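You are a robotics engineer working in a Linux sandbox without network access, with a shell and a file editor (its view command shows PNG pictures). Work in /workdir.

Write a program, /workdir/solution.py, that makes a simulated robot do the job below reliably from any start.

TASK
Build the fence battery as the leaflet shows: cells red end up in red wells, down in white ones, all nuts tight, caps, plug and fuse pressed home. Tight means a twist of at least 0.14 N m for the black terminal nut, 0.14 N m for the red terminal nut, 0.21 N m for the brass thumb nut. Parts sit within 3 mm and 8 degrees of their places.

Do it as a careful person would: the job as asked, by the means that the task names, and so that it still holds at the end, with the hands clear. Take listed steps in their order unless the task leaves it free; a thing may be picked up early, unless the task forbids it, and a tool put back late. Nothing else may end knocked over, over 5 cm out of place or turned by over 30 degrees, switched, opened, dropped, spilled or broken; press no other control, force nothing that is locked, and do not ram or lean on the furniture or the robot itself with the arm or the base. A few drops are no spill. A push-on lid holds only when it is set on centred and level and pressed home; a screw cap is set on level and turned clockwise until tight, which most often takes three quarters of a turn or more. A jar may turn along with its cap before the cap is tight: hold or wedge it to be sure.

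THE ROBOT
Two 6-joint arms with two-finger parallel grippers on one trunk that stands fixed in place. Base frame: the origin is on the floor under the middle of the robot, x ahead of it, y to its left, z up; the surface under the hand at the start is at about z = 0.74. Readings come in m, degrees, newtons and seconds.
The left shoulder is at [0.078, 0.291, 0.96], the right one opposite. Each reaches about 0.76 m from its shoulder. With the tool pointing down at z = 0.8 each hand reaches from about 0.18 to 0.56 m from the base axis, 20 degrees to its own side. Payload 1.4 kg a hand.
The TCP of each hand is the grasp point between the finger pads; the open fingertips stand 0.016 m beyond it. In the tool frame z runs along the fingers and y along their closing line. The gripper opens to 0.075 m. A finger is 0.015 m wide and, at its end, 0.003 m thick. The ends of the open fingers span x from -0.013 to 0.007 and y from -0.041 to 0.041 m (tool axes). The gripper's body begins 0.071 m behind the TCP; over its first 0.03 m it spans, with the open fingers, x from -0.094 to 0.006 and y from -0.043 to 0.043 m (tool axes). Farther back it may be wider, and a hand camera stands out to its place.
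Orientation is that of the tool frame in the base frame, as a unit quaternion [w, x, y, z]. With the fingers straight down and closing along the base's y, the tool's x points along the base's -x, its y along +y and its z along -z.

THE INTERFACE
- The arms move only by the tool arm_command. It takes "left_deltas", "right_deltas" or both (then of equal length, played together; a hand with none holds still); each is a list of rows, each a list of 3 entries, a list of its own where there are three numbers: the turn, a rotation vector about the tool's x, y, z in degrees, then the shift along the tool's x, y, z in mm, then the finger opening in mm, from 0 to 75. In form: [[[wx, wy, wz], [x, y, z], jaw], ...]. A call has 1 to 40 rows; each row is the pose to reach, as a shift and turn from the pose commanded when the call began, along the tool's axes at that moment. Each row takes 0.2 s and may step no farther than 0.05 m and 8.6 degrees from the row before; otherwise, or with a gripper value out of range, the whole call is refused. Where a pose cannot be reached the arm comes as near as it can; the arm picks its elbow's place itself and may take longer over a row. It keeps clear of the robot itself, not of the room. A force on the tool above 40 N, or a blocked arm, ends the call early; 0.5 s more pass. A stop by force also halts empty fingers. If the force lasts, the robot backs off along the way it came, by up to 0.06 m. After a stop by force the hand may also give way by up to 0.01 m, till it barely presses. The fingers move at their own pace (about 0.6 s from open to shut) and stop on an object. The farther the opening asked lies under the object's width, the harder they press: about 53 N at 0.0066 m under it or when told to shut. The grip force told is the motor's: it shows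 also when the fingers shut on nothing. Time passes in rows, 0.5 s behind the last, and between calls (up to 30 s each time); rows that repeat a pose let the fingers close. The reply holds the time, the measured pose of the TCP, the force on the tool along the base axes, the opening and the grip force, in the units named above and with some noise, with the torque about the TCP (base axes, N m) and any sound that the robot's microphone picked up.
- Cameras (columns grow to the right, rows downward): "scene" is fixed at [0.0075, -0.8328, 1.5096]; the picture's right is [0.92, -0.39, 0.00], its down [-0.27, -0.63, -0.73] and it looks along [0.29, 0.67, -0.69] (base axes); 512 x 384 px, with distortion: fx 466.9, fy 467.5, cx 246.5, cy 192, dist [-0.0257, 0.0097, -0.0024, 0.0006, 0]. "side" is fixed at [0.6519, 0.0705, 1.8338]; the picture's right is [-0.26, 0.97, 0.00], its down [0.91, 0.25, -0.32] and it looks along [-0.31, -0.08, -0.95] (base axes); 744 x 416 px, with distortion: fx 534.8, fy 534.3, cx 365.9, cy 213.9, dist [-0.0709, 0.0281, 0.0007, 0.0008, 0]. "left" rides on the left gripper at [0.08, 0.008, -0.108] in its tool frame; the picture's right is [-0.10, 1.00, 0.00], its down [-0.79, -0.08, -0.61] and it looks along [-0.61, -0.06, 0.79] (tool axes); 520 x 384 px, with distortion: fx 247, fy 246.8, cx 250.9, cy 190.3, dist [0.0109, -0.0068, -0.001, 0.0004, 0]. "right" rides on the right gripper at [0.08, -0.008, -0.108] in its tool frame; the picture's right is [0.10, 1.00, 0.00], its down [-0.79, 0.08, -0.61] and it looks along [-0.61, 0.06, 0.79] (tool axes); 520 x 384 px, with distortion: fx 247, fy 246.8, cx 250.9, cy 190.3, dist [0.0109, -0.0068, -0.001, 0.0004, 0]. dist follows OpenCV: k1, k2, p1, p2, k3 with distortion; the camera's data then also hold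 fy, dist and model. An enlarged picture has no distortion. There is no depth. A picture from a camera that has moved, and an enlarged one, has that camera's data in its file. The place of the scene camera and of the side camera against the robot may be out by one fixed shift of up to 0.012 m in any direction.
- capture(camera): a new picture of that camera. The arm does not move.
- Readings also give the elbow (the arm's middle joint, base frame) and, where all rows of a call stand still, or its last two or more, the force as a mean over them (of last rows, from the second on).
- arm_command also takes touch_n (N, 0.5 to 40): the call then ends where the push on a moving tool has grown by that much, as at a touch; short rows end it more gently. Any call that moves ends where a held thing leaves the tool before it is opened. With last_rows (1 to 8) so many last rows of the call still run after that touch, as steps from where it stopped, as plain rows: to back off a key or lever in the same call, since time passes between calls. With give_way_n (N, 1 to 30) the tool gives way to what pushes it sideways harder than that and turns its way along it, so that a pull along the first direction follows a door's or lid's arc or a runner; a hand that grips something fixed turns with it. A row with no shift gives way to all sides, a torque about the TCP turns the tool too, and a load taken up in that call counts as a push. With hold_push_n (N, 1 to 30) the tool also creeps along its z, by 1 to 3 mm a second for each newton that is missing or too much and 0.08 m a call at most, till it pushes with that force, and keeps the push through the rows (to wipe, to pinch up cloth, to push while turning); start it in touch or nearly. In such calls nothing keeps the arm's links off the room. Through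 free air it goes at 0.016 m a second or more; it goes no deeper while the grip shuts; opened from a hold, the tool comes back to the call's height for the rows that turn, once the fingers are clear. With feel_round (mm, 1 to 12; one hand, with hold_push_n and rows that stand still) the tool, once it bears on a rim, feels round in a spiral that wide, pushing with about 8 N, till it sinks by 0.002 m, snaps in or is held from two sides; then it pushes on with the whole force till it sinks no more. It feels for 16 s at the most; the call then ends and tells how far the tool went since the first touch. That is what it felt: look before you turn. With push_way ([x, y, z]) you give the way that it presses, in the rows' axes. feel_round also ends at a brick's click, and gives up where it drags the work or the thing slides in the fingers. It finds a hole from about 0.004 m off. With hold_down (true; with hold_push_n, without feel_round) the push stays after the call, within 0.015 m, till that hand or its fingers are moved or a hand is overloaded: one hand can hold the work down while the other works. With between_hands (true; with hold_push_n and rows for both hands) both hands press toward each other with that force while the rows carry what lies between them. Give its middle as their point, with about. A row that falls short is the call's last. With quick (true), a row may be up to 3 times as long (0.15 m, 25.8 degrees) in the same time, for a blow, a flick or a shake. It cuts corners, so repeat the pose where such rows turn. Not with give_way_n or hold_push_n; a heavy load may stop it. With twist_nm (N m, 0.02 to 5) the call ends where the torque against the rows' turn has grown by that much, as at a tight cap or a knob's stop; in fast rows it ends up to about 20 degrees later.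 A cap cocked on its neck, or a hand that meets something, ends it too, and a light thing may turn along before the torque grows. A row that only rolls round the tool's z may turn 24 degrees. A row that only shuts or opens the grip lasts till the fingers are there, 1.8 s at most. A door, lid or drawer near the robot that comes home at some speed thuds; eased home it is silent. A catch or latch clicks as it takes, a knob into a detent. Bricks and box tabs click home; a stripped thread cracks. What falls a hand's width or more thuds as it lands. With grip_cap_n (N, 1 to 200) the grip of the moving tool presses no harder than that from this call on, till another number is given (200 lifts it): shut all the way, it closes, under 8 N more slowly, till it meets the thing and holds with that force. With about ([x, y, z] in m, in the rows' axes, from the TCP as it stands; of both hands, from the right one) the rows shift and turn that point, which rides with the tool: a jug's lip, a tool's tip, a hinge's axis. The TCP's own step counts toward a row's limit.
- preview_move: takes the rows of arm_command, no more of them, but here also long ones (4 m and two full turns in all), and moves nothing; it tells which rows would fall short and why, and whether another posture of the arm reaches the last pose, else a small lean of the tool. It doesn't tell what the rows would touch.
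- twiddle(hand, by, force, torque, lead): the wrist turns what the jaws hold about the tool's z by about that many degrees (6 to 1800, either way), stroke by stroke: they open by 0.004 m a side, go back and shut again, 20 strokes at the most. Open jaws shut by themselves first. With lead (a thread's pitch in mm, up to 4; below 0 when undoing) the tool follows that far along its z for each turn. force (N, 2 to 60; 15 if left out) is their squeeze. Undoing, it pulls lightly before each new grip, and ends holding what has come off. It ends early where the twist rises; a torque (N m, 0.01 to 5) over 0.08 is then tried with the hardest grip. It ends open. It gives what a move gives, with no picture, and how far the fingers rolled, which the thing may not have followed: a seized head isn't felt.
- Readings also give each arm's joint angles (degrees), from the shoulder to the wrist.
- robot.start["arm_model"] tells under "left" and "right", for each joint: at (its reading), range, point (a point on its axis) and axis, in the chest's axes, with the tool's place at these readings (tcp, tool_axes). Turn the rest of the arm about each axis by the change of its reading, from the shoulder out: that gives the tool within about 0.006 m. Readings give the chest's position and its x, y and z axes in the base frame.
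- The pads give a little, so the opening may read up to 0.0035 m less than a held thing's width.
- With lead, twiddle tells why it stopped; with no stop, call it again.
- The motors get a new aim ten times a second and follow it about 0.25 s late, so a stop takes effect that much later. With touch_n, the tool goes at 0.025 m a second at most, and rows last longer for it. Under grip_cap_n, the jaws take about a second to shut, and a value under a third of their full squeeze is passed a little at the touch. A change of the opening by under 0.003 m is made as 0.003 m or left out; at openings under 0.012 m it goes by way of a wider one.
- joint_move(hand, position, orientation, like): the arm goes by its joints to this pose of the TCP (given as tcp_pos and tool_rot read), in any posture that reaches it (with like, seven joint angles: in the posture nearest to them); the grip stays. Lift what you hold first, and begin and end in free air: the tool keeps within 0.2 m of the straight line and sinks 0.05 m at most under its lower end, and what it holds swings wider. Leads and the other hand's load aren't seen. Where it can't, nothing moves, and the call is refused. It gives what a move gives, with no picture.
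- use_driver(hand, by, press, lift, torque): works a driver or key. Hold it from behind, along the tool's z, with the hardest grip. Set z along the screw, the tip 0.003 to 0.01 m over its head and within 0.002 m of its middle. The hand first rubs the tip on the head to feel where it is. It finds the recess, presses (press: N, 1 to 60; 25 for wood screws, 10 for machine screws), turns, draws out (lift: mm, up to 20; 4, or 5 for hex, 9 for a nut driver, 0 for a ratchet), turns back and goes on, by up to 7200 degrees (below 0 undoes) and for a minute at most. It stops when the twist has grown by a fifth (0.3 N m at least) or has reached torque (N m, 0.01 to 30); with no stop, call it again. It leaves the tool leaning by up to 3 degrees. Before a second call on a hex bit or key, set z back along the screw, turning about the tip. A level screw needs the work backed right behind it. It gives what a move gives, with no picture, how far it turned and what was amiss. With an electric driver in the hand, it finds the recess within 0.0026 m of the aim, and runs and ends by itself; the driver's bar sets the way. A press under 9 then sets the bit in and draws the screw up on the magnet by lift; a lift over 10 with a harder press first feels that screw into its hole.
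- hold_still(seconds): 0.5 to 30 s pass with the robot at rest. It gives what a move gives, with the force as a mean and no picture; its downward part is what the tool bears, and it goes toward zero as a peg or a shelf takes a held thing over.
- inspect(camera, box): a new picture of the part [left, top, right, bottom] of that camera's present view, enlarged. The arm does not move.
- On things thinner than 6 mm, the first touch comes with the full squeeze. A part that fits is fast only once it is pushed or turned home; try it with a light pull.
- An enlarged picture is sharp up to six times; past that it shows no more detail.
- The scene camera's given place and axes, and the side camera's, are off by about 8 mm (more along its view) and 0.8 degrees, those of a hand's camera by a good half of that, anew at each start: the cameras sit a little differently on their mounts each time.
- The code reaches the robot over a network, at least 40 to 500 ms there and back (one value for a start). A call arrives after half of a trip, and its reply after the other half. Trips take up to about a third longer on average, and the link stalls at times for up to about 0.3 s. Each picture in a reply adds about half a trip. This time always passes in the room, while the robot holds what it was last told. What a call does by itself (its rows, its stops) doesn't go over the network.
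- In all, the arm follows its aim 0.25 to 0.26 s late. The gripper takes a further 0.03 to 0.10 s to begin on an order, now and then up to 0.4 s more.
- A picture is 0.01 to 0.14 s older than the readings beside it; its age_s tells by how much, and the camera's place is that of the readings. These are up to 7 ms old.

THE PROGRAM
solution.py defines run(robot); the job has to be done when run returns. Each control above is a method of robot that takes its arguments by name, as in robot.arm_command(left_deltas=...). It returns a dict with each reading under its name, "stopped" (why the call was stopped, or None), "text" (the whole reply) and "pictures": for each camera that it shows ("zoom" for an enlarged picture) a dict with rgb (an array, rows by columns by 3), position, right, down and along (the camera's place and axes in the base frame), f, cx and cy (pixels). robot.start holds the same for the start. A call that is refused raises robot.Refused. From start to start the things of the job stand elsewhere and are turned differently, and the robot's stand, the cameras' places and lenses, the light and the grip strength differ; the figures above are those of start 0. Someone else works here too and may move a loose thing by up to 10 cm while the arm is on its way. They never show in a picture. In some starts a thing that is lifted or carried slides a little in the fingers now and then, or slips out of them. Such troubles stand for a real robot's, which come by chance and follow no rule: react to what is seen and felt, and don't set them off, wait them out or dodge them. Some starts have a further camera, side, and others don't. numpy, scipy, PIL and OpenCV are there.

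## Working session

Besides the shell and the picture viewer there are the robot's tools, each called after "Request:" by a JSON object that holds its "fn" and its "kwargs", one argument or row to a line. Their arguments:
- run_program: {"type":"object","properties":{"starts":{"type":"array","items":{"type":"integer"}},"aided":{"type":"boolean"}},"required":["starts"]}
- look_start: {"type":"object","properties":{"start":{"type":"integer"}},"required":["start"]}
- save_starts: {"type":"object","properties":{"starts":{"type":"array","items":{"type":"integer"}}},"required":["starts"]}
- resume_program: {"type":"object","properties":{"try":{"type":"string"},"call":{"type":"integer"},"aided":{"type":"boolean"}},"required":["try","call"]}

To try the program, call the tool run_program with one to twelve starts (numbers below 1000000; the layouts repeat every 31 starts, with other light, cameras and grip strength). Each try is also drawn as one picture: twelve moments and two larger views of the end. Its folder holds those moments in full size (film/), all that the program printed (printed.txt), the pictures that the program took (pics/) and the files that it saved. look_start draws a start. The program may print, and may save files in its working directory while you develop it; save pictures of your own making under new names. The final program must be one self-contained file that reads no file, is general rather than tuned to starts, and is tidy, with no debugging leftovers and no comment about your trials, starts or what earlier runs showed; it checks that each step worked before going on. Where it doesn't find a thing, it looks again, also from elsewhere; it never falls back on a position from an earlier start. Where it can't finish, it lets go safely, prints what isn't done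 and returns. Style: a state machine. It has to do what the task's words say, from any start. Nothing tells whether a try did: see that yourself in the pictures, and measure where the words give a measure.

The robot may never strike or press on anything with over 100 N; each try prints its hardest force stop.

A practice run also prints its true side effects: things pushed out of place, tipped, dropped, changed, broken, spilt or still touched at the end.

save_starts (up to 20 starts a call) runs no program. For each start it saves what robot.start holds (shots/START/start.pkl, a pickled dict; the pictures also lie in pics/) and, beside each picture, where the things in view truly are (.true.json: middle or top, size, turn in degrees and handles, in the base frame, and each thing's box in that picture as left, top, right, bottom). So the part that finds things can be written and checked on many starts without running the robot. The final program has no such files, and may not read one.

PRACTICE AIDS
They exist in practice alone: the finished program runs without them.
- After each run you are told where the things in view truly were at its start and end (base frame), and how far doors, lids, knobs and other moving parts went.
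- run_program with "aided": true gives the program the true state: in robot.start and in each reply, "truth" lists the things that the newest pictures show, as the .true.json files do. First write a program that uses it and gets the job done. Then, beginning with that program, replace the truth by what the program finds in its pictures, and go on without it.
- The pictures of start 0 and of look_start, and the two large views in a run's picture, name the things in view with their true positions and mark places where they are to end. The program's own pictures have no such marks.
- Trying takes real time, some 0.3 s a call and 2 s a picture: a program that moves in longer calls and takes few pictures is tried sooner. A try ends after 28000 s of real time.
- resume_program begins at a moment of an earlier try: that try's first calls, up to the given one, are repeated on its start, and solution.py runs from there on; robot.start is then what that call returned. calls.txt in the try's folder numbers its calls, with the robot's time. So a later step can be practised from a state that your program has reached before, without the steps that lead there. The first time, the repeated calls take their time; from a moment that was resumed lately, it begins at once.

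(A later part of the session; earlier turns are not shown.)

```bash
cd /workdir; cat src/g_bench.py
```

```text
# ---------------------------------------------------------------- the bench

class Bench:
    """What is known of the table, and the arms that work on it."""

    def __init__(self, robot):
        self.arms = self.left, self.right = Arm(robot, 'left'), Arm(robot, 'right')
        self.holder, self.leaflet, self.trays, self.parts, self.doubted = None, [], [], [], []
        self.holder_lost, self.taken = False, []

    def scene(self, *but):
        """All that is known to stand on the table, as (pose, shape)."""
        fixed = [] if self.holder is None else [(self.holder, HOLDER)]
        return [TABLE] + fixed + self.leaflet + self.trays + [(p.pose, p.kind.shape) for p in self.parts if p not in but and p.pose is not None]

    def tray_of(self, arm):
        return self.trays[arm is self.left][0]

    def fuse_stand(self):
        """The pose of a fuse in its stand on the tray."""
        return self.tray_of(self.left) @ frame([*FUSE_STAND.at, FUSE_STAND.z0 + MM])

    def relief(self, arm, *but):
        return Relief(self.scene(*but) + [(arm.calibration.base(), STAND)])

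    # -- moving about

    def travel(self, arm, goal, jaw=None, rest=6):
        """Go to a pose in free air, over whatever stands in the way, and let the arm come to rest."""
        jaw = arm.jaw if jaw is None else jaw
        relief, start = self.relief(arm), arm.tool_at(arm.goal)
        skin = hand_points(arm.opening if arm.load else max(jaw, arm.opening))
        if arm.load:
            skin = np.vstack([skin, apply(arm.load.in_hand, arm.load.kind.skin)])
        routes = []
        for height in min(start[2, 3], goal[2, 3]) + np.array([0, .02, .04, .06, .085, .11, .14, .17, .2]):
            over = [raised(pose, max(0, height - pose[2, 3])) for pose in (start, goal)]
            up, down = arm.line(start, over[0], .025), arm.line(over[1], goal, .025)
            across = arm.steps(up[-1], [arm.solve(over[1])[0]])
            angles = np.array(arm.steps(up[-1], across, .008, 2 * DEG))
            poses = arm.tool_at(angles)
            ends = np.minimum(*(norm(gap(poses, pose) * [1, 1, 1, .1, .1, .1], axis=1) for pose in (start, goal)))
            points = apply(raised(poses, -np.minimum(ends * .6, .028)), skin)
            short = (np.minimum(ends * .4, .012) - 2 * MM - np.minimum(relief.room(points), arm.chain.clearance(angles) - 8 * MM)).max()
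            routes.append((max(short, 0), len(routes), [up, across, down]))
            if short <= 0:
                break
        path, last = [], arm.goal
        for leg in min(routes)[2]:
            if np.abs(leg[-1] - last).max() > 1e-3:
                path, last = path + path[-1:] + leg, leg[-1]
        if not arm.follow(path or [last], jaw, rest):
            arm.shunned.append(goal)
            raise Trouble(f'the {arm.side} arm was stopped on its way')

    def park(self, arm):
        spot = frame([.22, arm.sign * .44, .97], pointing(arm.sign * 25 * DEG, 10 * DEG))
        if norm(apply(arm.calibration.base(), spot[:3, 3]) - arm.tool()[:3, 3]) > .03:
            self.travel(arm, arm.calibration.base() @ spot, rest=0)

    def check_fingers(self, arm):
        for y, tilt in ((.14, 5), (.05, 15), (.22, 0)):
            self.travel(arm, frame([.3, arm.sign * y - .08, .96], pointing(0, tilt * DEG)))
            if arm.find_fingers():
                return
        raise Trouble(f'the {arm.side} fingers did not show clearly in their camera')

    def other(self, arm):
        return self.left if arm is self.right else self.right

    def take_turn(self, arm):
        """Have the other arm make room."""
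        self.park(self.other(arm))

    # -- looking

    def in_sight(self, arm, tools, points):
        """For each tool pose, whether all the points show above the fingers and, where they can, beyond the shelf."""
        camera = tools @ arm.mount
        uv, tips = arm.pixels(camera, points), arm.pixels(arm.mount, np.array([[.007, 0, .02]]))[0]
        eye, spots = (apply(inv(arm.calibration.base()), p) for p in (camera[..., None, :3, 3], points))
        passing = spots + (eye - spots) * (SHELF_EDGE[2] - spots[:, 2:]) / (eye[..., 2:] - spots[:, 2:])
        hidden = (passing[..., 0] < SHELF_EDGE[0]) & (spots[:, 0] > SHELF_EDGE[0] + .03)
        return ((uv > 2) & (uv < [CAMERA_SIZE[0] - 2, tips[1]])).all((-1, -2)) & ~hidden.any(-1)

    def vantage(self, arm, points, far=.24, heading=0., slant=20 * DEG, lowest=.9):
        """A tool pose from which the camera sees the points: best that far off, along that heading and slant."""
        target, relief = points.mean(0), self.relief(arm)
        grid = np.meshgrid(np.arange(-90, 91, 30) * DEG, np.arange(0, 51, 10) * DEG, np.array([10, 18, 26]) * DEG, far * np.array([1, 1.2, 1.45, 1.8]))
        turned, tilt, off, distance = (g.ravel() for g in grid)
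        tilt = tilt - 10 * DEG
        rot = pointing(arm.bearing(target) + turned, tilt)
        sight = np.c_[-np.sin(off), 0 * off, np.cos(off)] * distance[:, None] + arm.mount[:3, 3]
        tools = frame(target - (rot @ sight[..., None])[..., 0], rot)
        cost = (np.abs(turned - heading) + 2 * np.abs(tilt + off - slant) + 1.5 * (distance / far - 1) + 3 * arm.dislike(tools)
                + 5 * ~self.in_sight(arm, tools, points) + 50 * (arm.spare(tools) < 4 * DEG) + 50 * (tools[:, 2, 3] < lowest))
        skin = hand_points(75)
        for k in np.argsort(cost):
            if cost[k] < 50 and relief.room(apply(raised(tools[k], -.015), skin)) > .01:
                return tools[k]
        return None

    def learn_from(self, arm, view, fit):
        """Tell the arm's calibration where this fit of the holder puts its camera."""
        pose = self.holder @ inv(fit.pose) @ view.pose
        lever = np.eye(6)
        lever[:3, 3:] = -skew(pose[:3, 3] - self.holder[:3, 3])
        lever = lever @ np.kron(np.eye(2), self.holder[:3, :3])
        arm.calibration.learn(view.q, view.way, pose, lever @ inv(fit.info + np.eye(6)) @ lever.T)

    def find_holder(self):
        arm = self.right
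        for pos, yaw, tilt in (((.32, -.12, .98), 0, 18), ((.28, -.2, .97), 0, 3), ((.42, -.08, .98), 0, 25),
                               ((.32, -.02, .97), 0, 12), ((.34, -.3, .98), 0, 20)):
            self.travel(arm, frame(pos, pointing(yaw * DEG, tilt * DEG)))
            view = arm.look()
            fit = spot_holder(view)
            if fit:
                tcp = frame(arm.tool()[:3, 3])
                upright = tcp @ frame(rot=turn(np.cross(fit.pose[:3, 2], UP))) @ inv(tcp) @ fit.pose
                self.holder = level([*upright[:2, 3], TABLE_Z], yaw_of(upright))
                self.learn_from(arm, view, fit)
                return
        raise Trouble('the cell holder was not found')

    def find_holder_again(self):
        """Look for the holder, with all that is fitted to it, after it has been moved."""
        fitted = [(inv(self.holder) @ p.pose, p.kind.shape) for p in self.parts if p.fitted]
        for heading, arm in product(np.array([0, 45, -45]) * DEG, [arm for arm in self.arms if not arm.load]):
            self.take_turn(arm)
            if self.go_to_see(arm, apply(self.holder, circle(.17, 4) - [.04, 0, 0]), .38, heading, lowest=.99):
                fit = spot_holder(arm.look(), fitted)
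                if fit and abs(fit.pose[2, 3] - TABLE_Z) < .015:
                    self.shift_holder(level([*fit.pose[:2, 3], TABLE_Z], yaw_of(fit.pose)))
                    self.holder_lost = False
                    return
        raise Trouble('the cell holder was not found again')

    def gaze(self, arm, target, heading, tilt, roll, far):
        """A tool pose from which the camera sees the target clear of the fingers; None if there is none."""
        rot = pointing(arm.bearing(target) + heading * DEG, tilt * DEG) @ about(0, roll * DEG)
        pos = target - rot @ (unit(np.array([-.33, 0, .94])) * far + arm.mount[:3, 3])
        pos[2] = max(pos[2], .925)
        return frame(pos, rot) if arm.spare(frame(pos, rot)) > 0 and pos[0] > .22 else None

    def calibrate(self, arm):
        """Learn the arm's errors from views of the holder; returns these views."""
        target, views = apply(self.holder, [-.01, 0, .03]), []
        for heading, tilt, roll, far in ((0, 20, 0, .33), (35, 30, -6, .3), (60, 8, 6, .27), (20, 0, -6, .26), (0, 36, 6, .28),
                                         (-25, 5, 6, .3), (-60, 10, -6, .27), (-40, 30, 0, .3), (0, 12, 0, .23)):
            goals = (self.gaze(arm, target, heading, tilt + more, roll, far + more * .002) for more in range(0, 40, 6))
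            goal = next((g for g in goals if g is not None), None)
            if goal is None:
                continue
            self.travel(arm, goal)
            view = arm.look(apply(self.holder, HOLDER.corners * 1.15) if arm.calibration.seen else None)
            fit = Fit([view], self.holder, HOLDER, [], [.01] * 3 + [.03] * 3, .013) if arm.calibration.seen else None
            if not fit or fit.score < .62:
                fit = spot_holder(view)
            if fit:
                self.learn_from(arm, view, fit)
                view.pose = self.holder @ inv(fit.pose) @ view.pose
                views.append(view)
        if len(arm.calibration.seen) < 4:
            raise Trouble(f'the {arm.side} camera saw too little of the holder')
        return views

    def see_holder(self, arm, near):
        """The holder's pose as this arm sees it round a point; what is known of its place follows suit."""
        corners = apply(self.holder, HOLDER.corners)
        corners, others = corners[norm((corners - near)[:, :2], axis=1) < .1], self.scene()[2:]
        spread = [.002, .002, .001, .004, .004, .01]
        fit = Fit([arm.look(corners, 3)], self.holder, HOLDER, others, spread, 4 * MM, 2 * MM)
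        if fit.score < .5:
            arm.come_to_rest()
            view = arm.look(corners, 3)
            fit = Fit([view], self.holder, HOLDER, others, spread, 4 * MM, 2 * MM)
        if fit.score < .5:
            guess = search([view], self.holder, HOLDER, others, [.016, .016, 0, 6 * DEG], 2 * MM, 5 * MM)[0]
            fit = plainest(iter([fit, Fit([view], guess, HOLDER, others, spread, 4 * MM, 2 * MM)]))
        if fit.score < .3:
            self.holder_lost = True
            raise Trouble('the cell holder is not where it was seen')
        local = apply(inv(fit.pose), near)
        self.shift_holder(level([*near[:2], TABLE_Z], yaw_of(fit.pose)) @ frame([*-local[:2], 0]))
        return fit.pose

    def shift_holder(self, pose):
        for part in self.parts:
            if part.fitted:
                part.pose = pose @ inv(self.holder) @ part.pose
        self.holder = pose

    def find_leaflet(self, views):
        """Where the leaflet stands behind the holder; if it does not show, the room there is kept free."""
        pose, score = search(views, self.holder @ frame([.24, 0, 0]), LEAFLET, self.scene(), [.1, .08, 0, 16 * DEG], 6 * MM, 8 * MM)
        self.leaflet = [(pose if score > .3 else self.holder @ frame([.17, 0, 0]), LEAFLET)]

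    def find_tray(self, arm):
        """Find the tray on this arm's side of the holder; returns close views of it and of the table round it."""
        shape, guess, views = LEFT_TRAY if arm is self.left else RIGHT_TRAY, self.holder @ frame([.03, arm.sign * .3, 0]), []
        for heading in np.array([0, 45, -45]) * DEG:
            if self.go_to_see(arm, apply(guess, circle(.16, 4)), .38, heading, lowest=.98):
                views.append(arm.look())
                pose, score = search(views, guess, shape, self.scene(), [.11, .07, 0, 14 * DEG], 6 * MM, 10 * MM)
                if score > .35:
                    tiles = self.survey(arm, self.patches(pose))
                    pose = search(tiles, pose, shape, self.scene(), [.012, .012, 0, 2 * DEG], 2 * MM, 10 * MM)[0]
                    fit = Fit(tiles, pose, shape, self.scene(), [.004, .004, 1e-5, 1e-5, 1e-5, .02], 8 * MM, 5 * MM)
                    self.trays.append((fit.pose, shape))
                    return tiles
        raise Trouble(f'the {arm.side} tray was not found')

    def go_to_see(self, arm, points, *how, **more):
        pose = self.vantage(arm, points, *how, **more)
        if pose is not None:
            self.travel(arm, pose)
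        return pose is not None

    @staticmethod
    def patches(tray):
        """Spots that cover a tray and the table round it."""
        return apply(tray, [(x, y * (-1) ** i, .015) for i, x in enumerate((.16, .04, -.08, -.2)) for y in (-.14, 0, .14)])

    def survey(self, arm, spots, heading=0.):
        """Pictures of the patches of table round these spots."""
        views = []
        for spot in spots:
            patch = spot + circle(.11, 8)
            eye = (arm.tool() @ arm.mount)[:3, 3]
            if not views or not self.in_sight(arm, arm.tool(), patch) or unit(eye - spot)[2] < .78:
                self.go_to_see(arm, patch, .33, heading, lowest=.93)
            views.append(arm.look(patch))
        return views

    # -- parts

    def locate(self, views, kinds, least=.45):
        """Find in these views the parts of these kinds whose places are not known."""
        for kind in kinds:
            missing = [p for p in self.parts if p.kind is kind and p.pose is None and p.in_hand is None]
            known, sightings = [thing for thing in self.scene()[1:] if thing[1] not in (LEFT_TRAY, RIGHT_TRAY)], []
            rounds = [(kind.standing, None), (kind.fallen, None)]
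            if any(p.last_seen is not None for p in missing):
                rounds.append((kind.standing + kind.fallen + kind.propped, Relief(self.scene())))
            for rests, ledges in rounds if missing else ():
                parts = [(p.pose, p.kind.shape) for p in self.parts
                         if p.pose is not None and p.kind is not GUARD and (p.kind is kind or not (ledges and p.fitted))]
                found = [(score, view, pose) for view in views if rests
                         for score, pose in candidates(view.without(parts), kind, rests, self.trays, known, ledges, len(missing) + 1)
                         if self.may_lie(view, kind, pose)]
                found = sorted(found, key=lambda f: -f[0])[:5 * len(missing) + 3]
                for _, view, pose in found:
                    sightings.append(Sighting(view, kind, pose, self.scene()))
                    sightings[-1].score *= 1 - .15 * min(1, 4 * abs(np.sin(2 * lean_of(pose))))
                best = agreed(sightings, known, [at for k, at in self.doubted if k is kind])
                if len(best) >= len(missing) and best[len(missing) - 1].score > .6:
                    break
            for part, seen in zip(missing, best if missing else ()):
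                part.pose = grounded(self.trays, kind, seen.pose) if seen.score > least else None

    def may_lie(self, view, kind, pose):
        """Whether this is a free place on a tray, on the holder or on the table."""
        middle = apply(pose, kind.shape.middle)
        ring = middle * [1, 1, 0] + TABLE_Z * UP + circle(kind.shape.radius + .012, 24)
        ground = LOOKS['table'](*view.sample(view.smooth, view.pixels(ring)[None])[0].T)
        ground |= cast(self.scene(), view.pose[:3, 3], unit(ring - view.pose[:3, 3]))[2] != 'table'
        taken = any(norm(p.middle - middle) < .016 for p in self.parts if p.pose is not None)
        above = heights(self.scene(*self.parts), middle[None])[0] < max(middle[2], TRAY_Z + .015)
        return above and not taken and (on_tray(self.trays, middle) or ground.mean() > .65)

    def supported(self, kind, pose):
        """Whether a part can stay in this pose: a fuse stands upright only in its stand or its slot."""
        slots = self.fuse_stand()[:3, 3], apply(self.holder, np.r_[FUSE_SLOT, 0] * MM)
        return kind is not FUSE or askew(pose) or any(norm((pose[:3, 3] - slot)[:2]) < .02 for slot in slots)

    def lose(self, part):
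        part.last_seen, part.pose = part.middle, None
        self.doubted.append((part.kind, part.last_seen))

    def examine(self, part):
        """Look closely from several sides at a part that may lie in any way; True if it is there."""
        kind, others, views = part.kind, self.scene(part), []
        arm, points = min(self.arms, key=lambda arm: abs(arm.reach(part.middle) - .3)), kind.shape.around(part.pose, .02)
        self.take_turn(arm)
        for heading, slant in (0, 0), (60, 25), (-60, 25):
            if self.go_to_see(arm, points, .21, heading * DEG, slant * DEG):
                views.append(arm.look(points))
        foot = np.r_[part.middle[:2], apply(part.pose, kind.shape.corners)[:, 2].min()]
        guesses = [part.pose] + [moved(rest, foot) for rest in kind.standing + kind.fallen + kind.propped]
        score, pose = best_rest(views, kind, [guess for guess in guesses if self.supported(kind, guess)], others)
        if score > .33:
            part.pose = grounded(self.trays, kind, pose)
        else:
            self.lose(part)
        return part.pose is not None

    def look_in_seat(self, part, step):
        """See whether a part that was lost near its seat has come to rest there."""
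        seat, shape = self.holder @ step.seat, part.kind.shape
        arm = self.left if step.seat[1, 3] > 0 else self.right
        if part.last_seen is None or norm((part.last_seen - seat[:3, 3])[:2]) > .06:
            return
        self.take_turn(arm)
        points = np.vstack([shape.around(raised(seat, height), 6 * MM) for height in (0, step.mouth)])
        if self.go_to_see(arm, points, slant=30 * DEG, lowest=.92):
            seat, view = self.see_holder(arm, seat[:3, 3]) @ step.seat, arm.look(points)
            seen = max((Sighting(view, part.kind, raised(seat, height), self.scene(), seated=True)
                        for height in np.arange(0, step.mouth + 4 * MM, 8 * MM)), key=lambda s: s.score)
            part.pose = seen.pose if seen.score > .45 else None

    def look_for(self, part):
        """Search for a lost part: round the place where it was last, then everywhere, from changing sides."""
        near = self.tray_of(self.left if part.kind in LEFT_KINDS else self.right)[:3, 3] if part.last_seen is None else part.last_seen
        first = self.left if apply(inv(self.holder), near)[1] > 0 else self.right
        close = near * [1, 1, 0] + TRAY_Z * UP + np.vstack([[0, 0, 0], circle(.11, 6)])
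        middle = apply(self.holder, [(x, y, .01) for x, y in ((-.14, -.07), (-.14, .07), (.15, .07), (.15, -.07))])
        rounds = [(first, close, 0)]
        for heading in np.array([0, 60, -60]) * DEG:
            for arm in first, self.other(first):
                rounds.append((arm, np.vstack([self.patches(self.tray_of(arm)), middle]), heading))
        for arm, spots, heading in rounds:
            self.take_turn(arm)
            views = self.survey(arm, spots, heading)
            for _ in range(3):
                self.locate(views, [part.kind], .3 if heading or spots is close else .4)
                if part.pose is None:
                    break
                if not part.kind.fallen or self.examine(part):
                    return
            part.last_seen = near
        raise Trouble(f'a {part.kind.name} was not found')

    def free_spots(self, part):
        """Places on the trays at which a part can be set down."""
        grid = [(x, y, .009) for x in np.arange(-.135, .14, .03) for y in np.arange(-.105, .11, .03)]
        spots = np.vstack([apply(pose, grid) for pose, _ in self.trays])
        reach = max(.022, part.kind.shape.radius * .7)
        ground = spots[:, None] + 2 * MM * UP + np.vstack([circle(reach * k, 16) for k in (.1, .55, 1)])
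        tried = [any(norm(spot - other) < .04 for other in self.taken) for spot in spots]
        return spots[(Relief(self.scene(part)).room(ground) >= .008) & ~np.array(tried)]
```

```bash
cd /workdir; cat src/i_work.py
```

```text
# ---------------------------------------------------------------- handling one part

class Step:
    """One step of the leaflet: a kind of part and its seat on the holder, in mm.

    mouth: the height at which its foot has to find a way in; probe: how deep it is aimed to feel for that way;
    sink: how far it then goes in at least; push: the force that takes it home; twist: the torque that makes it tight."""

    def __init__(self, kind, at, z, mouth, probe=3, sink=2.5, push=0., twist=0.):
        self.kind, self.seat, self.mouth = kind, frame(np.r_[at, z] * MM), (mouth - z) * MM
        self.probe, self.sink, self.push, self.twist = probe * MM, sink * MM, push, twist

    def entered(self, miss):
        """Whether a part that lies so far from the seat is in the mouth."""
        return miss[2] < self.mouth - self.sink and norm(miss[:2]) < 4 * MM and norm(miss[3:5]) < 20 * DEG

    def home(self, miss):
        return norm(miss[:2]) < 3 * MM and miss[2] < 2.2 * MM and norm(miss[3:5 + bool(self.kind.sides)]) < 7 * DEG


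STEPS = [*(Step(CELL_UP, at, 16, 34) for at, colour in WELLS if colour == 'red'),
         *(Step(CELL_DOWN, at, 16, 34) for at, colour in WELLS if colour == 'white'),
         *(Step(PLATE, at, 86, 131) for at in POSTS),
         *(Step(THUMB_NUT, at, 102, 131, twist=.21) for at in POSTS),
         Step(GUARD, (26, 0), 116, 131),
         *(Step(CAP, at, 121, 131, push=32) for at in POSTS),
         Step(RED_NUT, TERMINALS['red'], 55.5, 68, twist=.14), Step(BLACK_NUT, TERMINALS['black'], 55.5, 68, twist=.14),
         Step(FUSE, FUSE_SLOT, 51, 63, probe=13, sink=3.2, push=32), Step(PLUG, SOCKET, 51, 62.2, push=32)]


class Carry:
    """One part on its way, in one hand."""

    def __init__(self, bench, part, step, move):
        self.bench, self.part, self.kind, self.step, self.arm, self.origin = bench, part, part.kind, step, move.arm, part.pose
        self.take_on(move)

    def take_on(self, move):
        self.move, self.target, self.seat = move, move.target, inv(self.bench.holder) @ move.target

    # -- picking up

    def reach_over(self, pose):
        """How far the fingertips come below the top of the part when they hold it at this pose."""
        return apply(pose, self.kind.shape.corners)[:, 2].max() - apply(pose @ self.move.grip, FINGERTIP)[2]

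    def sight(self, reach):
        """Look at the resting part again; returns how far it lies from where it was thought to be.

        A part that lies askew has been examined, and may show badly from so near."""
        part, aside = self.part, gap(self.part.pose, self.target)[:3] * [1, 1, 0]
        seated = norm(aside) < 4 * MM and lean_of(part.pose) < 20 * DEG
        guess = moved(part.pose, aside) if seated else grounded(self.bench.trays, self.kind, part.pose)
        view = self.arm.look(self.kind.shape.around(guess, reach + 3 * MM))
        seen = Sighting(view, self.kind, guess, self.bench.scene(part), reach, seated)
        if askew(part.pose) and seen.score < .4:
            return 0.
        if seen.doubtful:
            self.bench.lose(part)
            raise Trouble(f'the {self.kind.name} is not where it was seen')
        change, part.pose = gap(part.pose, seen.pose), seen.pose
        return norm(change * [1, 1, .5, .04, .04, .04])

    def approach(self):
        """Bring the open hand over the part; True if it lies as the move was planned for."""
        pose = self.part.pose
        self.bench.take_turn(self.arm)
        self.bench.travel(self.arm, raised(pose @ self.move.grip, self.reach_over(pose) + .018), self.move.open_to)
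        self.arm.anchor()
        return self.sight(10 * MM) < 7 * MM

    def glide(self, goal, step=4 * MM, push=0.):
        self.arm.shake(self.arm.line(self.arm.tool_at(self.arm.goal), goal, step), push=push)

    def straddle(self):
        """Lower the open fingers round the part."""
        arm, part, grip = self.arm, self.part, self.move.grip
        arm.settle(raised(part.pose @ grip, self.reach_over(part.pose) + 6 * MM), 1.5 * MM, 3)
        self.glide(part.pose @ grip)
        self.sight(5 * MM)
        if norm(gap(part.pose @ grip, arm.tool())[:3] * [1, .7, .7]) > 2 * MM and arm.settle(part.pose @ grip, 1.2 * MM, 5) > 4 * MM:
            raise Trouble(f'the fingers did not get round the {self.kind.name}')

    def shut(self, force=200):
        """Close the fingers on the part, which squares it up between the pads."""
        arm, part, planned = self.arm, self.part, inv(self.move.grip)
        arm.set_jaw(0, grip_cap_n=force)
        if not arm.gripping(self.move.width):
            if arm.opening < 3:
                self.bench.lose(part)
            arm.set_jaw(self.move.open_to)
            raise Trouble(f'the fingers did not close on the {self.kind.name} as they should')
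        part.in_hand = moved(planned, gap(planned, inv(arm.tool()) @ part.pose) * [1, 0, 1, 0, 1, 0])
        self.origin, part.pose, arm.load = part.pose, None, part

    def lift(self):
        """Raise the part, unless it is fast."""
        start = self.arm.tool()
        self.glide(raised(start, .03), 6 * MM)
        if gap(start, self.arm.tool())[2] < .012:
            self.glide(start, 6 * MM)
            self.let_go(self.move.open_to)
            raise Trouble(f'the {self.kind.name} does not come away')

    def held(self):
        """The pose of the part in the hand."""
        if not self.arm.gripping(self.move.width):
            raise Trouble(f'the {self.kind.name} left the fingers')
        return self.arm.tool() @ self.part.in_hand

    def swung(self, angle):
        """How the part would sit in the hand after swinging between the pads."""
        pads = frame([0, 0, .012])
        return pads @ frame(rot=about(1, angle)) @ inv(pads) @ self.part.in_hand

    def measure(self, swinging=False):
        """See how the part sits in the hand, where it can slide and swing between the pads; if it is swinging, by any angle."""
        shape, others, in_hand = self.kind.shape, self.bench.scene(), self.part.in_hand
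        view = self.arm.look(shape.around(self.held(), (25 if swinging else 8) * MM))
        view.riders, closing = view.riders[:1], view.tool[:3, 1]

        def sought(guess):
            return search([view], view.tool @ guess, shape, others, [.011, .011, 0, .2], 1.2 * MM, 2 * MM, view.tool[:3, [2, 0, 1]])[0]

        def fitted(pose):
            return Fit([view], pose, shape, others, [2 * MM, MM, 2 * MM, .012, .03, .04 if self.kind.sides else 1e-5], 2 * MM, 1.2 * MM,
                       np.c_[np.cross(closing, pose[:3, 2]), closing, pose[:3, 2]])

        if swinging:
            fit = max(map(fitted, map(sought, self.swung(np.arange(0, 106, 15) * DEG - self.part.slant))), key=lambda f: f.score * f.count)
        else:
            fit = plainest(map(fitted, (view.tool @ in_hand, sought(in_hand))))
        if fit.score > .3:
            self.part.in_hand = inv(view.tool) @ fit.pose

    # -- putting down

    def tool_for(self, pose):
        return pose @ inv(self.part.in_hand)

    def bring(self, height):
        """Carry the part to this height over its target."""
        self.bench.take_turn(self.arm)
        self.bench.travel(self.arm, self.tool_for(raised(self.target, height)))
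        self.held()

    def set_down(self):
        """Put the part on a free spot, or a fuse into its stand."""
        self.bring(.03)
        self.measure()
        if self.kind is FUSE and not askew(self.target):
            self.see_stand()
            self.enter()
        else:
            self.arm.settle(self.tool_for(raised(self.target, .016)), 2 * MM, 2)
        self.glide(self.tool_for(raised(self.target, -2 * MM)), 3 * MM, 1.)
        if gap(self.target, self.held())[2] > 5 * MM:
            self.bench.taken.append(self.target[:3, 3])
            raise Trouble(f'something is in the way of setting the {self.kind.name} down')
        self.let_go(self.move.release_to)
        self.withdraw()

    def see_stand(self):
        """Draw the fuse back from over its stand, and measure where the slit is."""
        self.glide(self.arm.tool() @ frame([-.016, 0, -.006]))
        view = self.arm.look(SLIT.around(self.target, .012))
        guess = search([view], self.target, SLIT, [WOOD], [.008, .008, 0, 0], MM, MM)[0]
        fit = Fit([view], guess, SLIT, [WOOD], [MM, MM, 1e-5, 1e-5, 1e-5, .03], 1.5 * MM, MM)
        if fit.score > .5:
            self.target = fit.pose

    def straighten(self):
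        """Swing a fuse into line with the fingers: hold it lightly, push it upright against its stand, then turn the hand upright."""
        arm, part, lean, away = self.arm, self.part, lean_of(self.target), unit(self.target[:3, 2] * [1, 1, 0])
        pushed, turned = np.clip([np.arange(-2, 20) / 12, np.arange(-14, 8) / 7], 0, 1)
        self.bring(.025)
        self.measure(True)
        arm.settle(self.tool_for(moved(self.target, away * 9 * MM)), 1.5 * MM, 3)
        arm.set_jaw(0, 5, grip_cap_n=4)
        in_hand = self.swung(-lean * pushed - (part.slant - lean) * turned)
        tools = self.target @ frame(rot=about(1, -lean * pushed)) @ inv(in_hand)
        arm.shake(list(arm.solve(moved(tools, np.outer(pushed, away * -7 * MM)))[0]))
        arm.set_jaw(0, 5, grip_cap_n=200)
        part.in_hand = in_hand[-1]
        self.lift()
        self.measure(True)

    def let_go(self, jaw):
        arm, part = self.arm, self.part
        part.pose, part.in_hand, arm.load = arm.tool() @ part.in_hand, None, None
        arm.follow([arm.q])
        arm.set_jaw(jaw)

    def withdraw(self):
        self.glide(raised(self.arm.tool(), self.reach_over(self.part.pose) + .012), 6 * MM)

    def back_off(self):
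        """Get the hand clear after a trouble; True if it still holds the part."""
        arm = self.arm
        arm.set_jaw(arm.jaw)
        if arm.load and arm.opening > 3:
            self.move.width = arm.opening + arm.PAD_GIVE
            self.lift()
            return True
        if arm.load:
            self.let_go(arm.opening)
            self.bench.lose(self.part)
        self.glide(raised(arm.tool(), .025), 6 * MM)
        return False

    def go_on(self, fit):
        """Choose anew where to take the held part: to its seat if it is to be fitted, else aside."""
        self.take_on(plan_onward(self.bench, self.part, self.step if fit else None, self.move, self.origin))

    # -- fitting

    def see_seat(self):
        if self.move.final:
            self.target = self.bench.see_holder(self.arm, self.target[:3, 3]) @ self.seat

    def aim(self):
        """Measure the seat and the held part; returns how far the part lies from its seat."""
        self.held()
        self.see_seat()
        self.measure()
        return gap(self.target, self.held())

    def enter(self):
        """Feel the part into the mouth over its seat."""
        arm = self.arm
        for offset in np.vstack([np.zeros((2, 3)), circle(2.2 * MM, 5), circle(4 * MM, 7)]) + self.step.mouth * UP:
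            arm.settle(self.tool_for(moved(self.target, offset + 9 * MM * UP)), 3 * MM, 2, point=self.part.in_hand[:3, 3])
            self.aim()
            mouth = moved(self.target, offset)
            arm.trim(mouth)
            arm.land(mouth)
            arm.shake([arm.solve(self.tool_for(raised(mouth, -self.step.probe)))[0]] * 4, push=np.array([.5, 1, 1.5, 1.5]))
            if self.step.entered(self.aim()):
                return
        raise Trouble(f'the {self.kind.name} did not go into its place')

    def swing(self, tool, angles):
        """Motor angles that turn the tool from this pose about the axis of the seat."""
        axis = frame(self.target[:3, 3])
        return list(self.arm.solve(axis @ level([0, 0, 0], angles) @ inv(axis) @ tool)[0])

    def slide(self, wiggle=0.):
        """Let the part slide down as far as it goes, turning it to and fro by that angle."""
        seated = self.tool_for(self.target)
        turns = np.repeat([0, .5, 1, .5, 0, -.5, -1, -.5, 0] if wiggle else [0], 2) * wiggle
        self.arm.shake(self.arm.line(self.arm.tool(), seated, 3 * MM) + self.swing(seated, turns), push=2.5)

    def press(self, force):
        """Push the part straight down with this force, and ease off again."""
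        arm = self.arm
        arm.goal = arm.solve(self.tool_for(self.target))[0]
        arm.send(arm.steps(arm.aim, [arm.rest_aim(arm.goal, f) for f in np.interp(range(18), [0, 9, 12, 17], [3, force, force, 1])]))

    def is_fast(self):
        """Try the part with a light pull."""
        arm, heights, seated = self.arm, [], self.arm.q
        for push in 0., -3., 0.:
            arm.shake([seated] * 2, push=push)
            heights.append(self.held()[2, 3])
        return heights[1] - heights[0] < 3.5 * MM

    def resting(self):
        """Measure the seat and the part that rests on it; returns how far the part lies from its seat."""
        self.see_seat()
        self.sight(4 * MM)
        return gap(self.target, self.part.pose)


class Screwing(Carry):
    """A nut on its stud, turned stroke by stroke."""

    FRICTION = .12

    def __init__(self, bench, part, step):
        super().__init__(bench, part, step, plan_turning(bench, part, step))
        self.twist, self.squeeze, self.heights, self.drift = step.twist, 48, [], np.zeros(3)
        part.pose = raised(self.target, gap(self.target, part.pose)[2])

    def line_up(self):
        """With the open fingers round the nut, get ready for a stroke; notes the nut's height over its seat."""
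        self.heights.append(self.resting()[2])
        nut = self.part.pose = raised(self.target, self.heights[-1])
        miss = gap(nut @ self.move.grip, self.arm.tool())[:3]
        self.drift = np.clip(self.drift + .5 * miss.clip(-4 * MM, 4 * MM), -3 * MM, 3 * MM)
        if miss[2] > 9 * MM or norm(miss) > 3 * MM and self.arm.settle(nut @ self.move.grip, 2.5 * MM, 3) > 4.5 * MM:
            self.straddle()
        self.part.pose = nut

    def turn(self, sweep, pace, **options):
        """Grip the nut and turn it clockwise; returns the angle, and the torque that it bears at the end."""
        arm = self.arm
        self.shut(self.squeeze)
        start = arm.tool()
        arm.follow(self.swing(start, -np.linspace(0, sweep, 1 + round(sweep / pace))[1:]), push=2., quick=True, **options)
        twist = np.inf if arm.reply['stopped'] else arm.reply[arm.side + '_ft_torque'][2] - self.FRICTION
        return (yaw_of(start) - yaw_of(arm.tool()) + .5) % (2 * np.pi) - .5, twist

    def go_back(self, angle, nut):
        self.part.pose, self.part.in_hand, self.arm.load = nut, None, None
        path = self.swing(nut @ self.move.grip, np.linspace(-angle, 0, 2 + int(abs(angle) / (12 * DEG))))
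        path[-1] = self.arm.solve(moved(nut @ self.move.grip, -self.drift))[0]
        self.arm.shake(path[:1] * 3 + path, self.move.open_to)

    def stroke(self):
        """One sweep and back; True if the nut has begun to bear."""
        nut = self.part.pose
        angle, twist = self.turn(self.move.sweep, (12 if self.heights[-1] > 2 * MM else 7) * DEG, twist_nm=1.3 * self.twist)
        self.go_back(angle, nut)
        return twist > self.twist

    def tighten(self):
        """A short sweep, in which the pads slip before the thread can strip; True if the nut bore more than it must."""
        nut = self.part.pose
        angle, twist = self.turn(28 * DEG, 2 * DEG)
        self.let_go(self.move.open_to)
        self.go_back(angle, nut)
        self.squeeze += 3
        return self.twist + self.FRICTION < twist < np.inf

    def stalled(self):
        return len(self.heights) > 8 and self.heights[-1] > self.heights[-9] - .7 * MM

    def back_off(self):
        if self.arm.load:
            self.let_go(self.move.open_to)
        return super().back_off()
```

```bash
cd /workdir; cat src/j_job.py; cat dev/sum.sh
```

```text
# ---------------------------------------------------------------- the job

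class Job:
    """The state machine: each state is a method that returns the next state."""

    PATIENCE = 10

    def __init__(self, robot):
        self.bench, self.todo, self.troubles, self.detours = Bench(robot), list(STEPS), 0, 0
        self.bench.parts = [Part(step.kind) for step in STEPS]
        self.refused, self.carry, self.part, self.state = robot.Refused, None, None, self.prepare

    def run(self):
        while self.state:
            try:
                self.state = self.state()
            except (Trouble, self.refused) as trouble:
                self.state = self.troubled(trouble)

    def troubled(self, trouble):
        print('Trouble:', trouble)
        self.troubles += 1
        if self.carry:
            self.carry.arm.shunned.append(self.carry.arm.tool())
        return self.recover if self.troubles < self.PATIENCE else self.give_up

    def entered(self):
        """Whether the part rests in the mouth over its seat."""
        return self.todo[0].entered(gap(self.bench.holder @ self.todo[0].seat, level(self.part.pose[:3, 3]))) and lean_of(self.part.pose) < 20 * DEG

    def prepare(self):
        """Learn how the cameras sit, and find the holder."""
        bench = self.bench
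        for arm in bench.arms:
            bench.take_turn(arm)
            bench.check_fingers(arm)
            arm.set_jaw(75, 1)
        bench.find_holder()
        return self.survey

    def survey(self):
        """Calibrate the next arm on the holder, and find its tray and the parts there."""
        bench = self.bench
        arm, kinds = (bench.left, LEFT_KINDS) if bench.trays else (bench.right, RIGHT_KINDS)
        bench.take_turn(arm)
        views = bench.calibrate(arm)
        if not bench.leaflet:
            bench.find_leaflet(views)
        tiles = bench.find_tray(arm)
        bench.locate(tiles, kinds, .6)
        bench.locate(tiles + views, kinds)
        return self.choose

    def choose(self):
        bench, self.carry = self.bench, None
        if len(bench.trays) < 2:
            return self.prepare if bench.holder is None else self.survey
        if not self.todo:
            return self.finish
        step = self.todo[0]
        if self.part is None:
            seat = (bench.holder @ step.seat)[:3, 3]
            loose = [p for p in bench.parts if p.kind is step.kind and not p.fitted]
            self.part = min(loose, key=lambda p: np.inf if p.pose is None else norm(p.pose[:3, 3] - seat))
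        if self.part.pose is None:
            return self.search
        return self.screw if step.twist and self.entered() else self.approach

    def search(self):
        self.bench.look_in_seat(self.part, self.todo[0])
        if self.part.pose is None:
            self.bench.look_for(self.part)
        return self.choose

    def approach(self):
        """Reach for the part, or first for a neighbour that hems it in."""
        bench, part, step = self.bench, self.part, self.todo[0]
        in_doubt = askew(part.pose) or self.troubles > 2 and part.kind.fallen and not self.entered()
        if in_doubt and not bench.examine(part):
            raise Trouble(f'the {part.kind.name} does not lie where it was seen')
        move = plan_fitting(bench, part, step, self.entered())
        if move.cost > 6 and not self.entered():
            part, move = plan_clearing(bench, part, step, move.cost) or (part, move)
        if part is not self.part and part.kind is step.kind:
            self.part = part
            return self.choose
        if move.cost == np.inf:
            bench.lose(part)
            raise Trouble(f'no arm can take the {part.kind.name} where it lies')
        self.carry = Carry(bench, part, step, move)
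        return self.grasp if self.carry.approach() else self.choose

    def grasp(self):
        carry = self.carry
        carry.straddle()
        entered = self.entered()
        carry.shut()
        if entered and carry.move.final:
            return self.seat
        carry.lift()
        carry.measure()
        return self.onward

    def onward(self):
        move = self.carry.move
        self.detours += not move.final
        return self.insert if move.final else self.give_up if self.detours > self.PATIENCE else self.straighten if move.swing else self.set_down

    def set_down(self):
        self.carry.set_down()
        return self.choose

    def straighten(self):
        self.carry.straighten()
        self.carry.go_on(True)
        return self.onward

    def insert(self):
        self.carry.bring(self.todo[0].mouth + .022)
        self.carry.aim()
        self.carry.enter()
        return self.seat

    def seat(self):
        carry, step = self.carry, self.todo[0]
        for attempt in range(5):
            carry.slide(attempt * 1.5 * DEG)
            if step.twist or step.push or carry.aim()[2] < 2 * MM:
                return self.press if step.push else self.release
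        raise Trouble(f'the {step.kind.name} did not go home')

    def press(self):
        carry, step = self.carry, self.todo[0]
        for attempt in range(1, 4):
            if not step.entered(carry.aim()):
                break
            carry.press(step.push + attempt)
            if carry.aim()[2] < (1 + attempt) * MM and carry.is_fast():
                return self.release
            carry.slide(attempt * 2 * DEG)
        raise Trouble(f'the {step.kind.name} could not be pressed home')

    def release(self):
        self.carry.let_go(self.carry.move.release_to)
        self.carry.withdraw()
        return self.screw if self.todo[0].twist else self.check

    def screw(self):
        self.carry = Screwing(self.bench, self.part, self.todo[0])
        self.carry.approach()
        self.carry.straddle()
        return self.run_down

    def run_down(self):
        self.carry.line_up()
        if self.carry.stalled():
            raise Trouble(f'the {self.part.kind.name} does not go down its thread')
        return self.tighten if self.carry.stroke() else self.run_down

    def tighten(self):
        self.carry.line_up()
        if not self.carry.tighten():
            return self.run_down
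        self.carry.withdraw()
        return self.check

    def check(self):
        if not self.todo[0].home(self.carry.resting()):
            raise Trouble(f'the {self.part.kind.name} does not sit in its place')
        self.part.pose, self.part.fitted = self.bench.holder @ self.carry.seat, True
        self.todo.pop(0)
        self.part, self.troubles, self.detours, self.bench.left.shunned, self.bench.right.shunned = None, 0, 0, [], []
        return self.choose

    def recover(self):
        """Get the hand clear, and go on from what is known."""
        bench, carry = self.bench, self.carry
        bench.left.adrift = bench.right.adrift = True
        if not (carry and carry.back_off()):
            self.carry = None
        if bench.holder_lost:
            bench.find_holder_again()
        if not self.carry:
            return self.choose
        carry.go_on(carry.part is self.part and self.troubles % 3)
        return self.onward

    def give_up(self):
        """Let go as gently as can be, and tell what is left."""
        if self.carry:
            with suppress(Trouble, self.refused):
                if self.carry.back_off():
                    self.carry.go_on(False)
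                    self.carry.set_down()
            with suppress(self.refused):
                self.carry.arm.set_jaw(self.carry.move.open_to)
        print('Not done:', '; '.join(step.kind.name for step in self.todo))
        return self.finish

    def finish(self):
        for arm in self.bench.arms:
            with suppress(Trouble, self.refused):
                self.bench.park(arm)
        return None


def run(robot):
    Job(robot).run()
#!/bin/bash
# compact story of a run
for r in "$@"; do echo "#### $r"; grep -E "DROP|RECOVERED|TROUBLE|SKIPPED|  plan.* via|EXAMINED|held thing left|Traceback" /workdir/runs/$r/log.txt | grep -v "stopped on its way" | sed -e 's/array//g; s/cell, red end/c/; s/  */ /g; s/ open [0-9]* rel [0-9]*//; s/sweep 0 //; s/lithium cell//; s/ open 0.0//; s/; the commanded pose.*//; s/\[(.[a-z]* joints allow[^)]*)//' | cut -c1-110 | head -${N:-45}; done
```

```bash
cd /workdir; N=30 dev/sum.sh 049_start36 049_start48; grep -n "TROUBLE" runs/049_start36/log.txt | cut -c1-150; grep -n "black terminal nut" runs/049_start36/log.txt | head -5 | cut -c1-160
```

```text
#### 049_start36
TROUBLE the black terminal nut does not go down its thread
TROUBLE the black terminal nut does not go down its thread
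#### 049_start48
916:TROUBLE the black terminal nut does not go down its thread
1006:TROUBLE the black terminal nut does not go down its thread
37:  locate black terminal nut scores 1.13 0.41 0.26 (array([ 83., 385.,   9.]), 0)
44:  locate black terminal nut scores  (array([ 83., 385.,   9.]), 0)
833:== choose black terminal nut call 830 t 1758 cpu 85
834:== approach black terminal nut call 830 t 1758 cpu 85
835:  plan black terminal nut left final cost 1.0 tilt 20 open 47 rel 41 head -20>-62 sweep 0 hold 3.9
```

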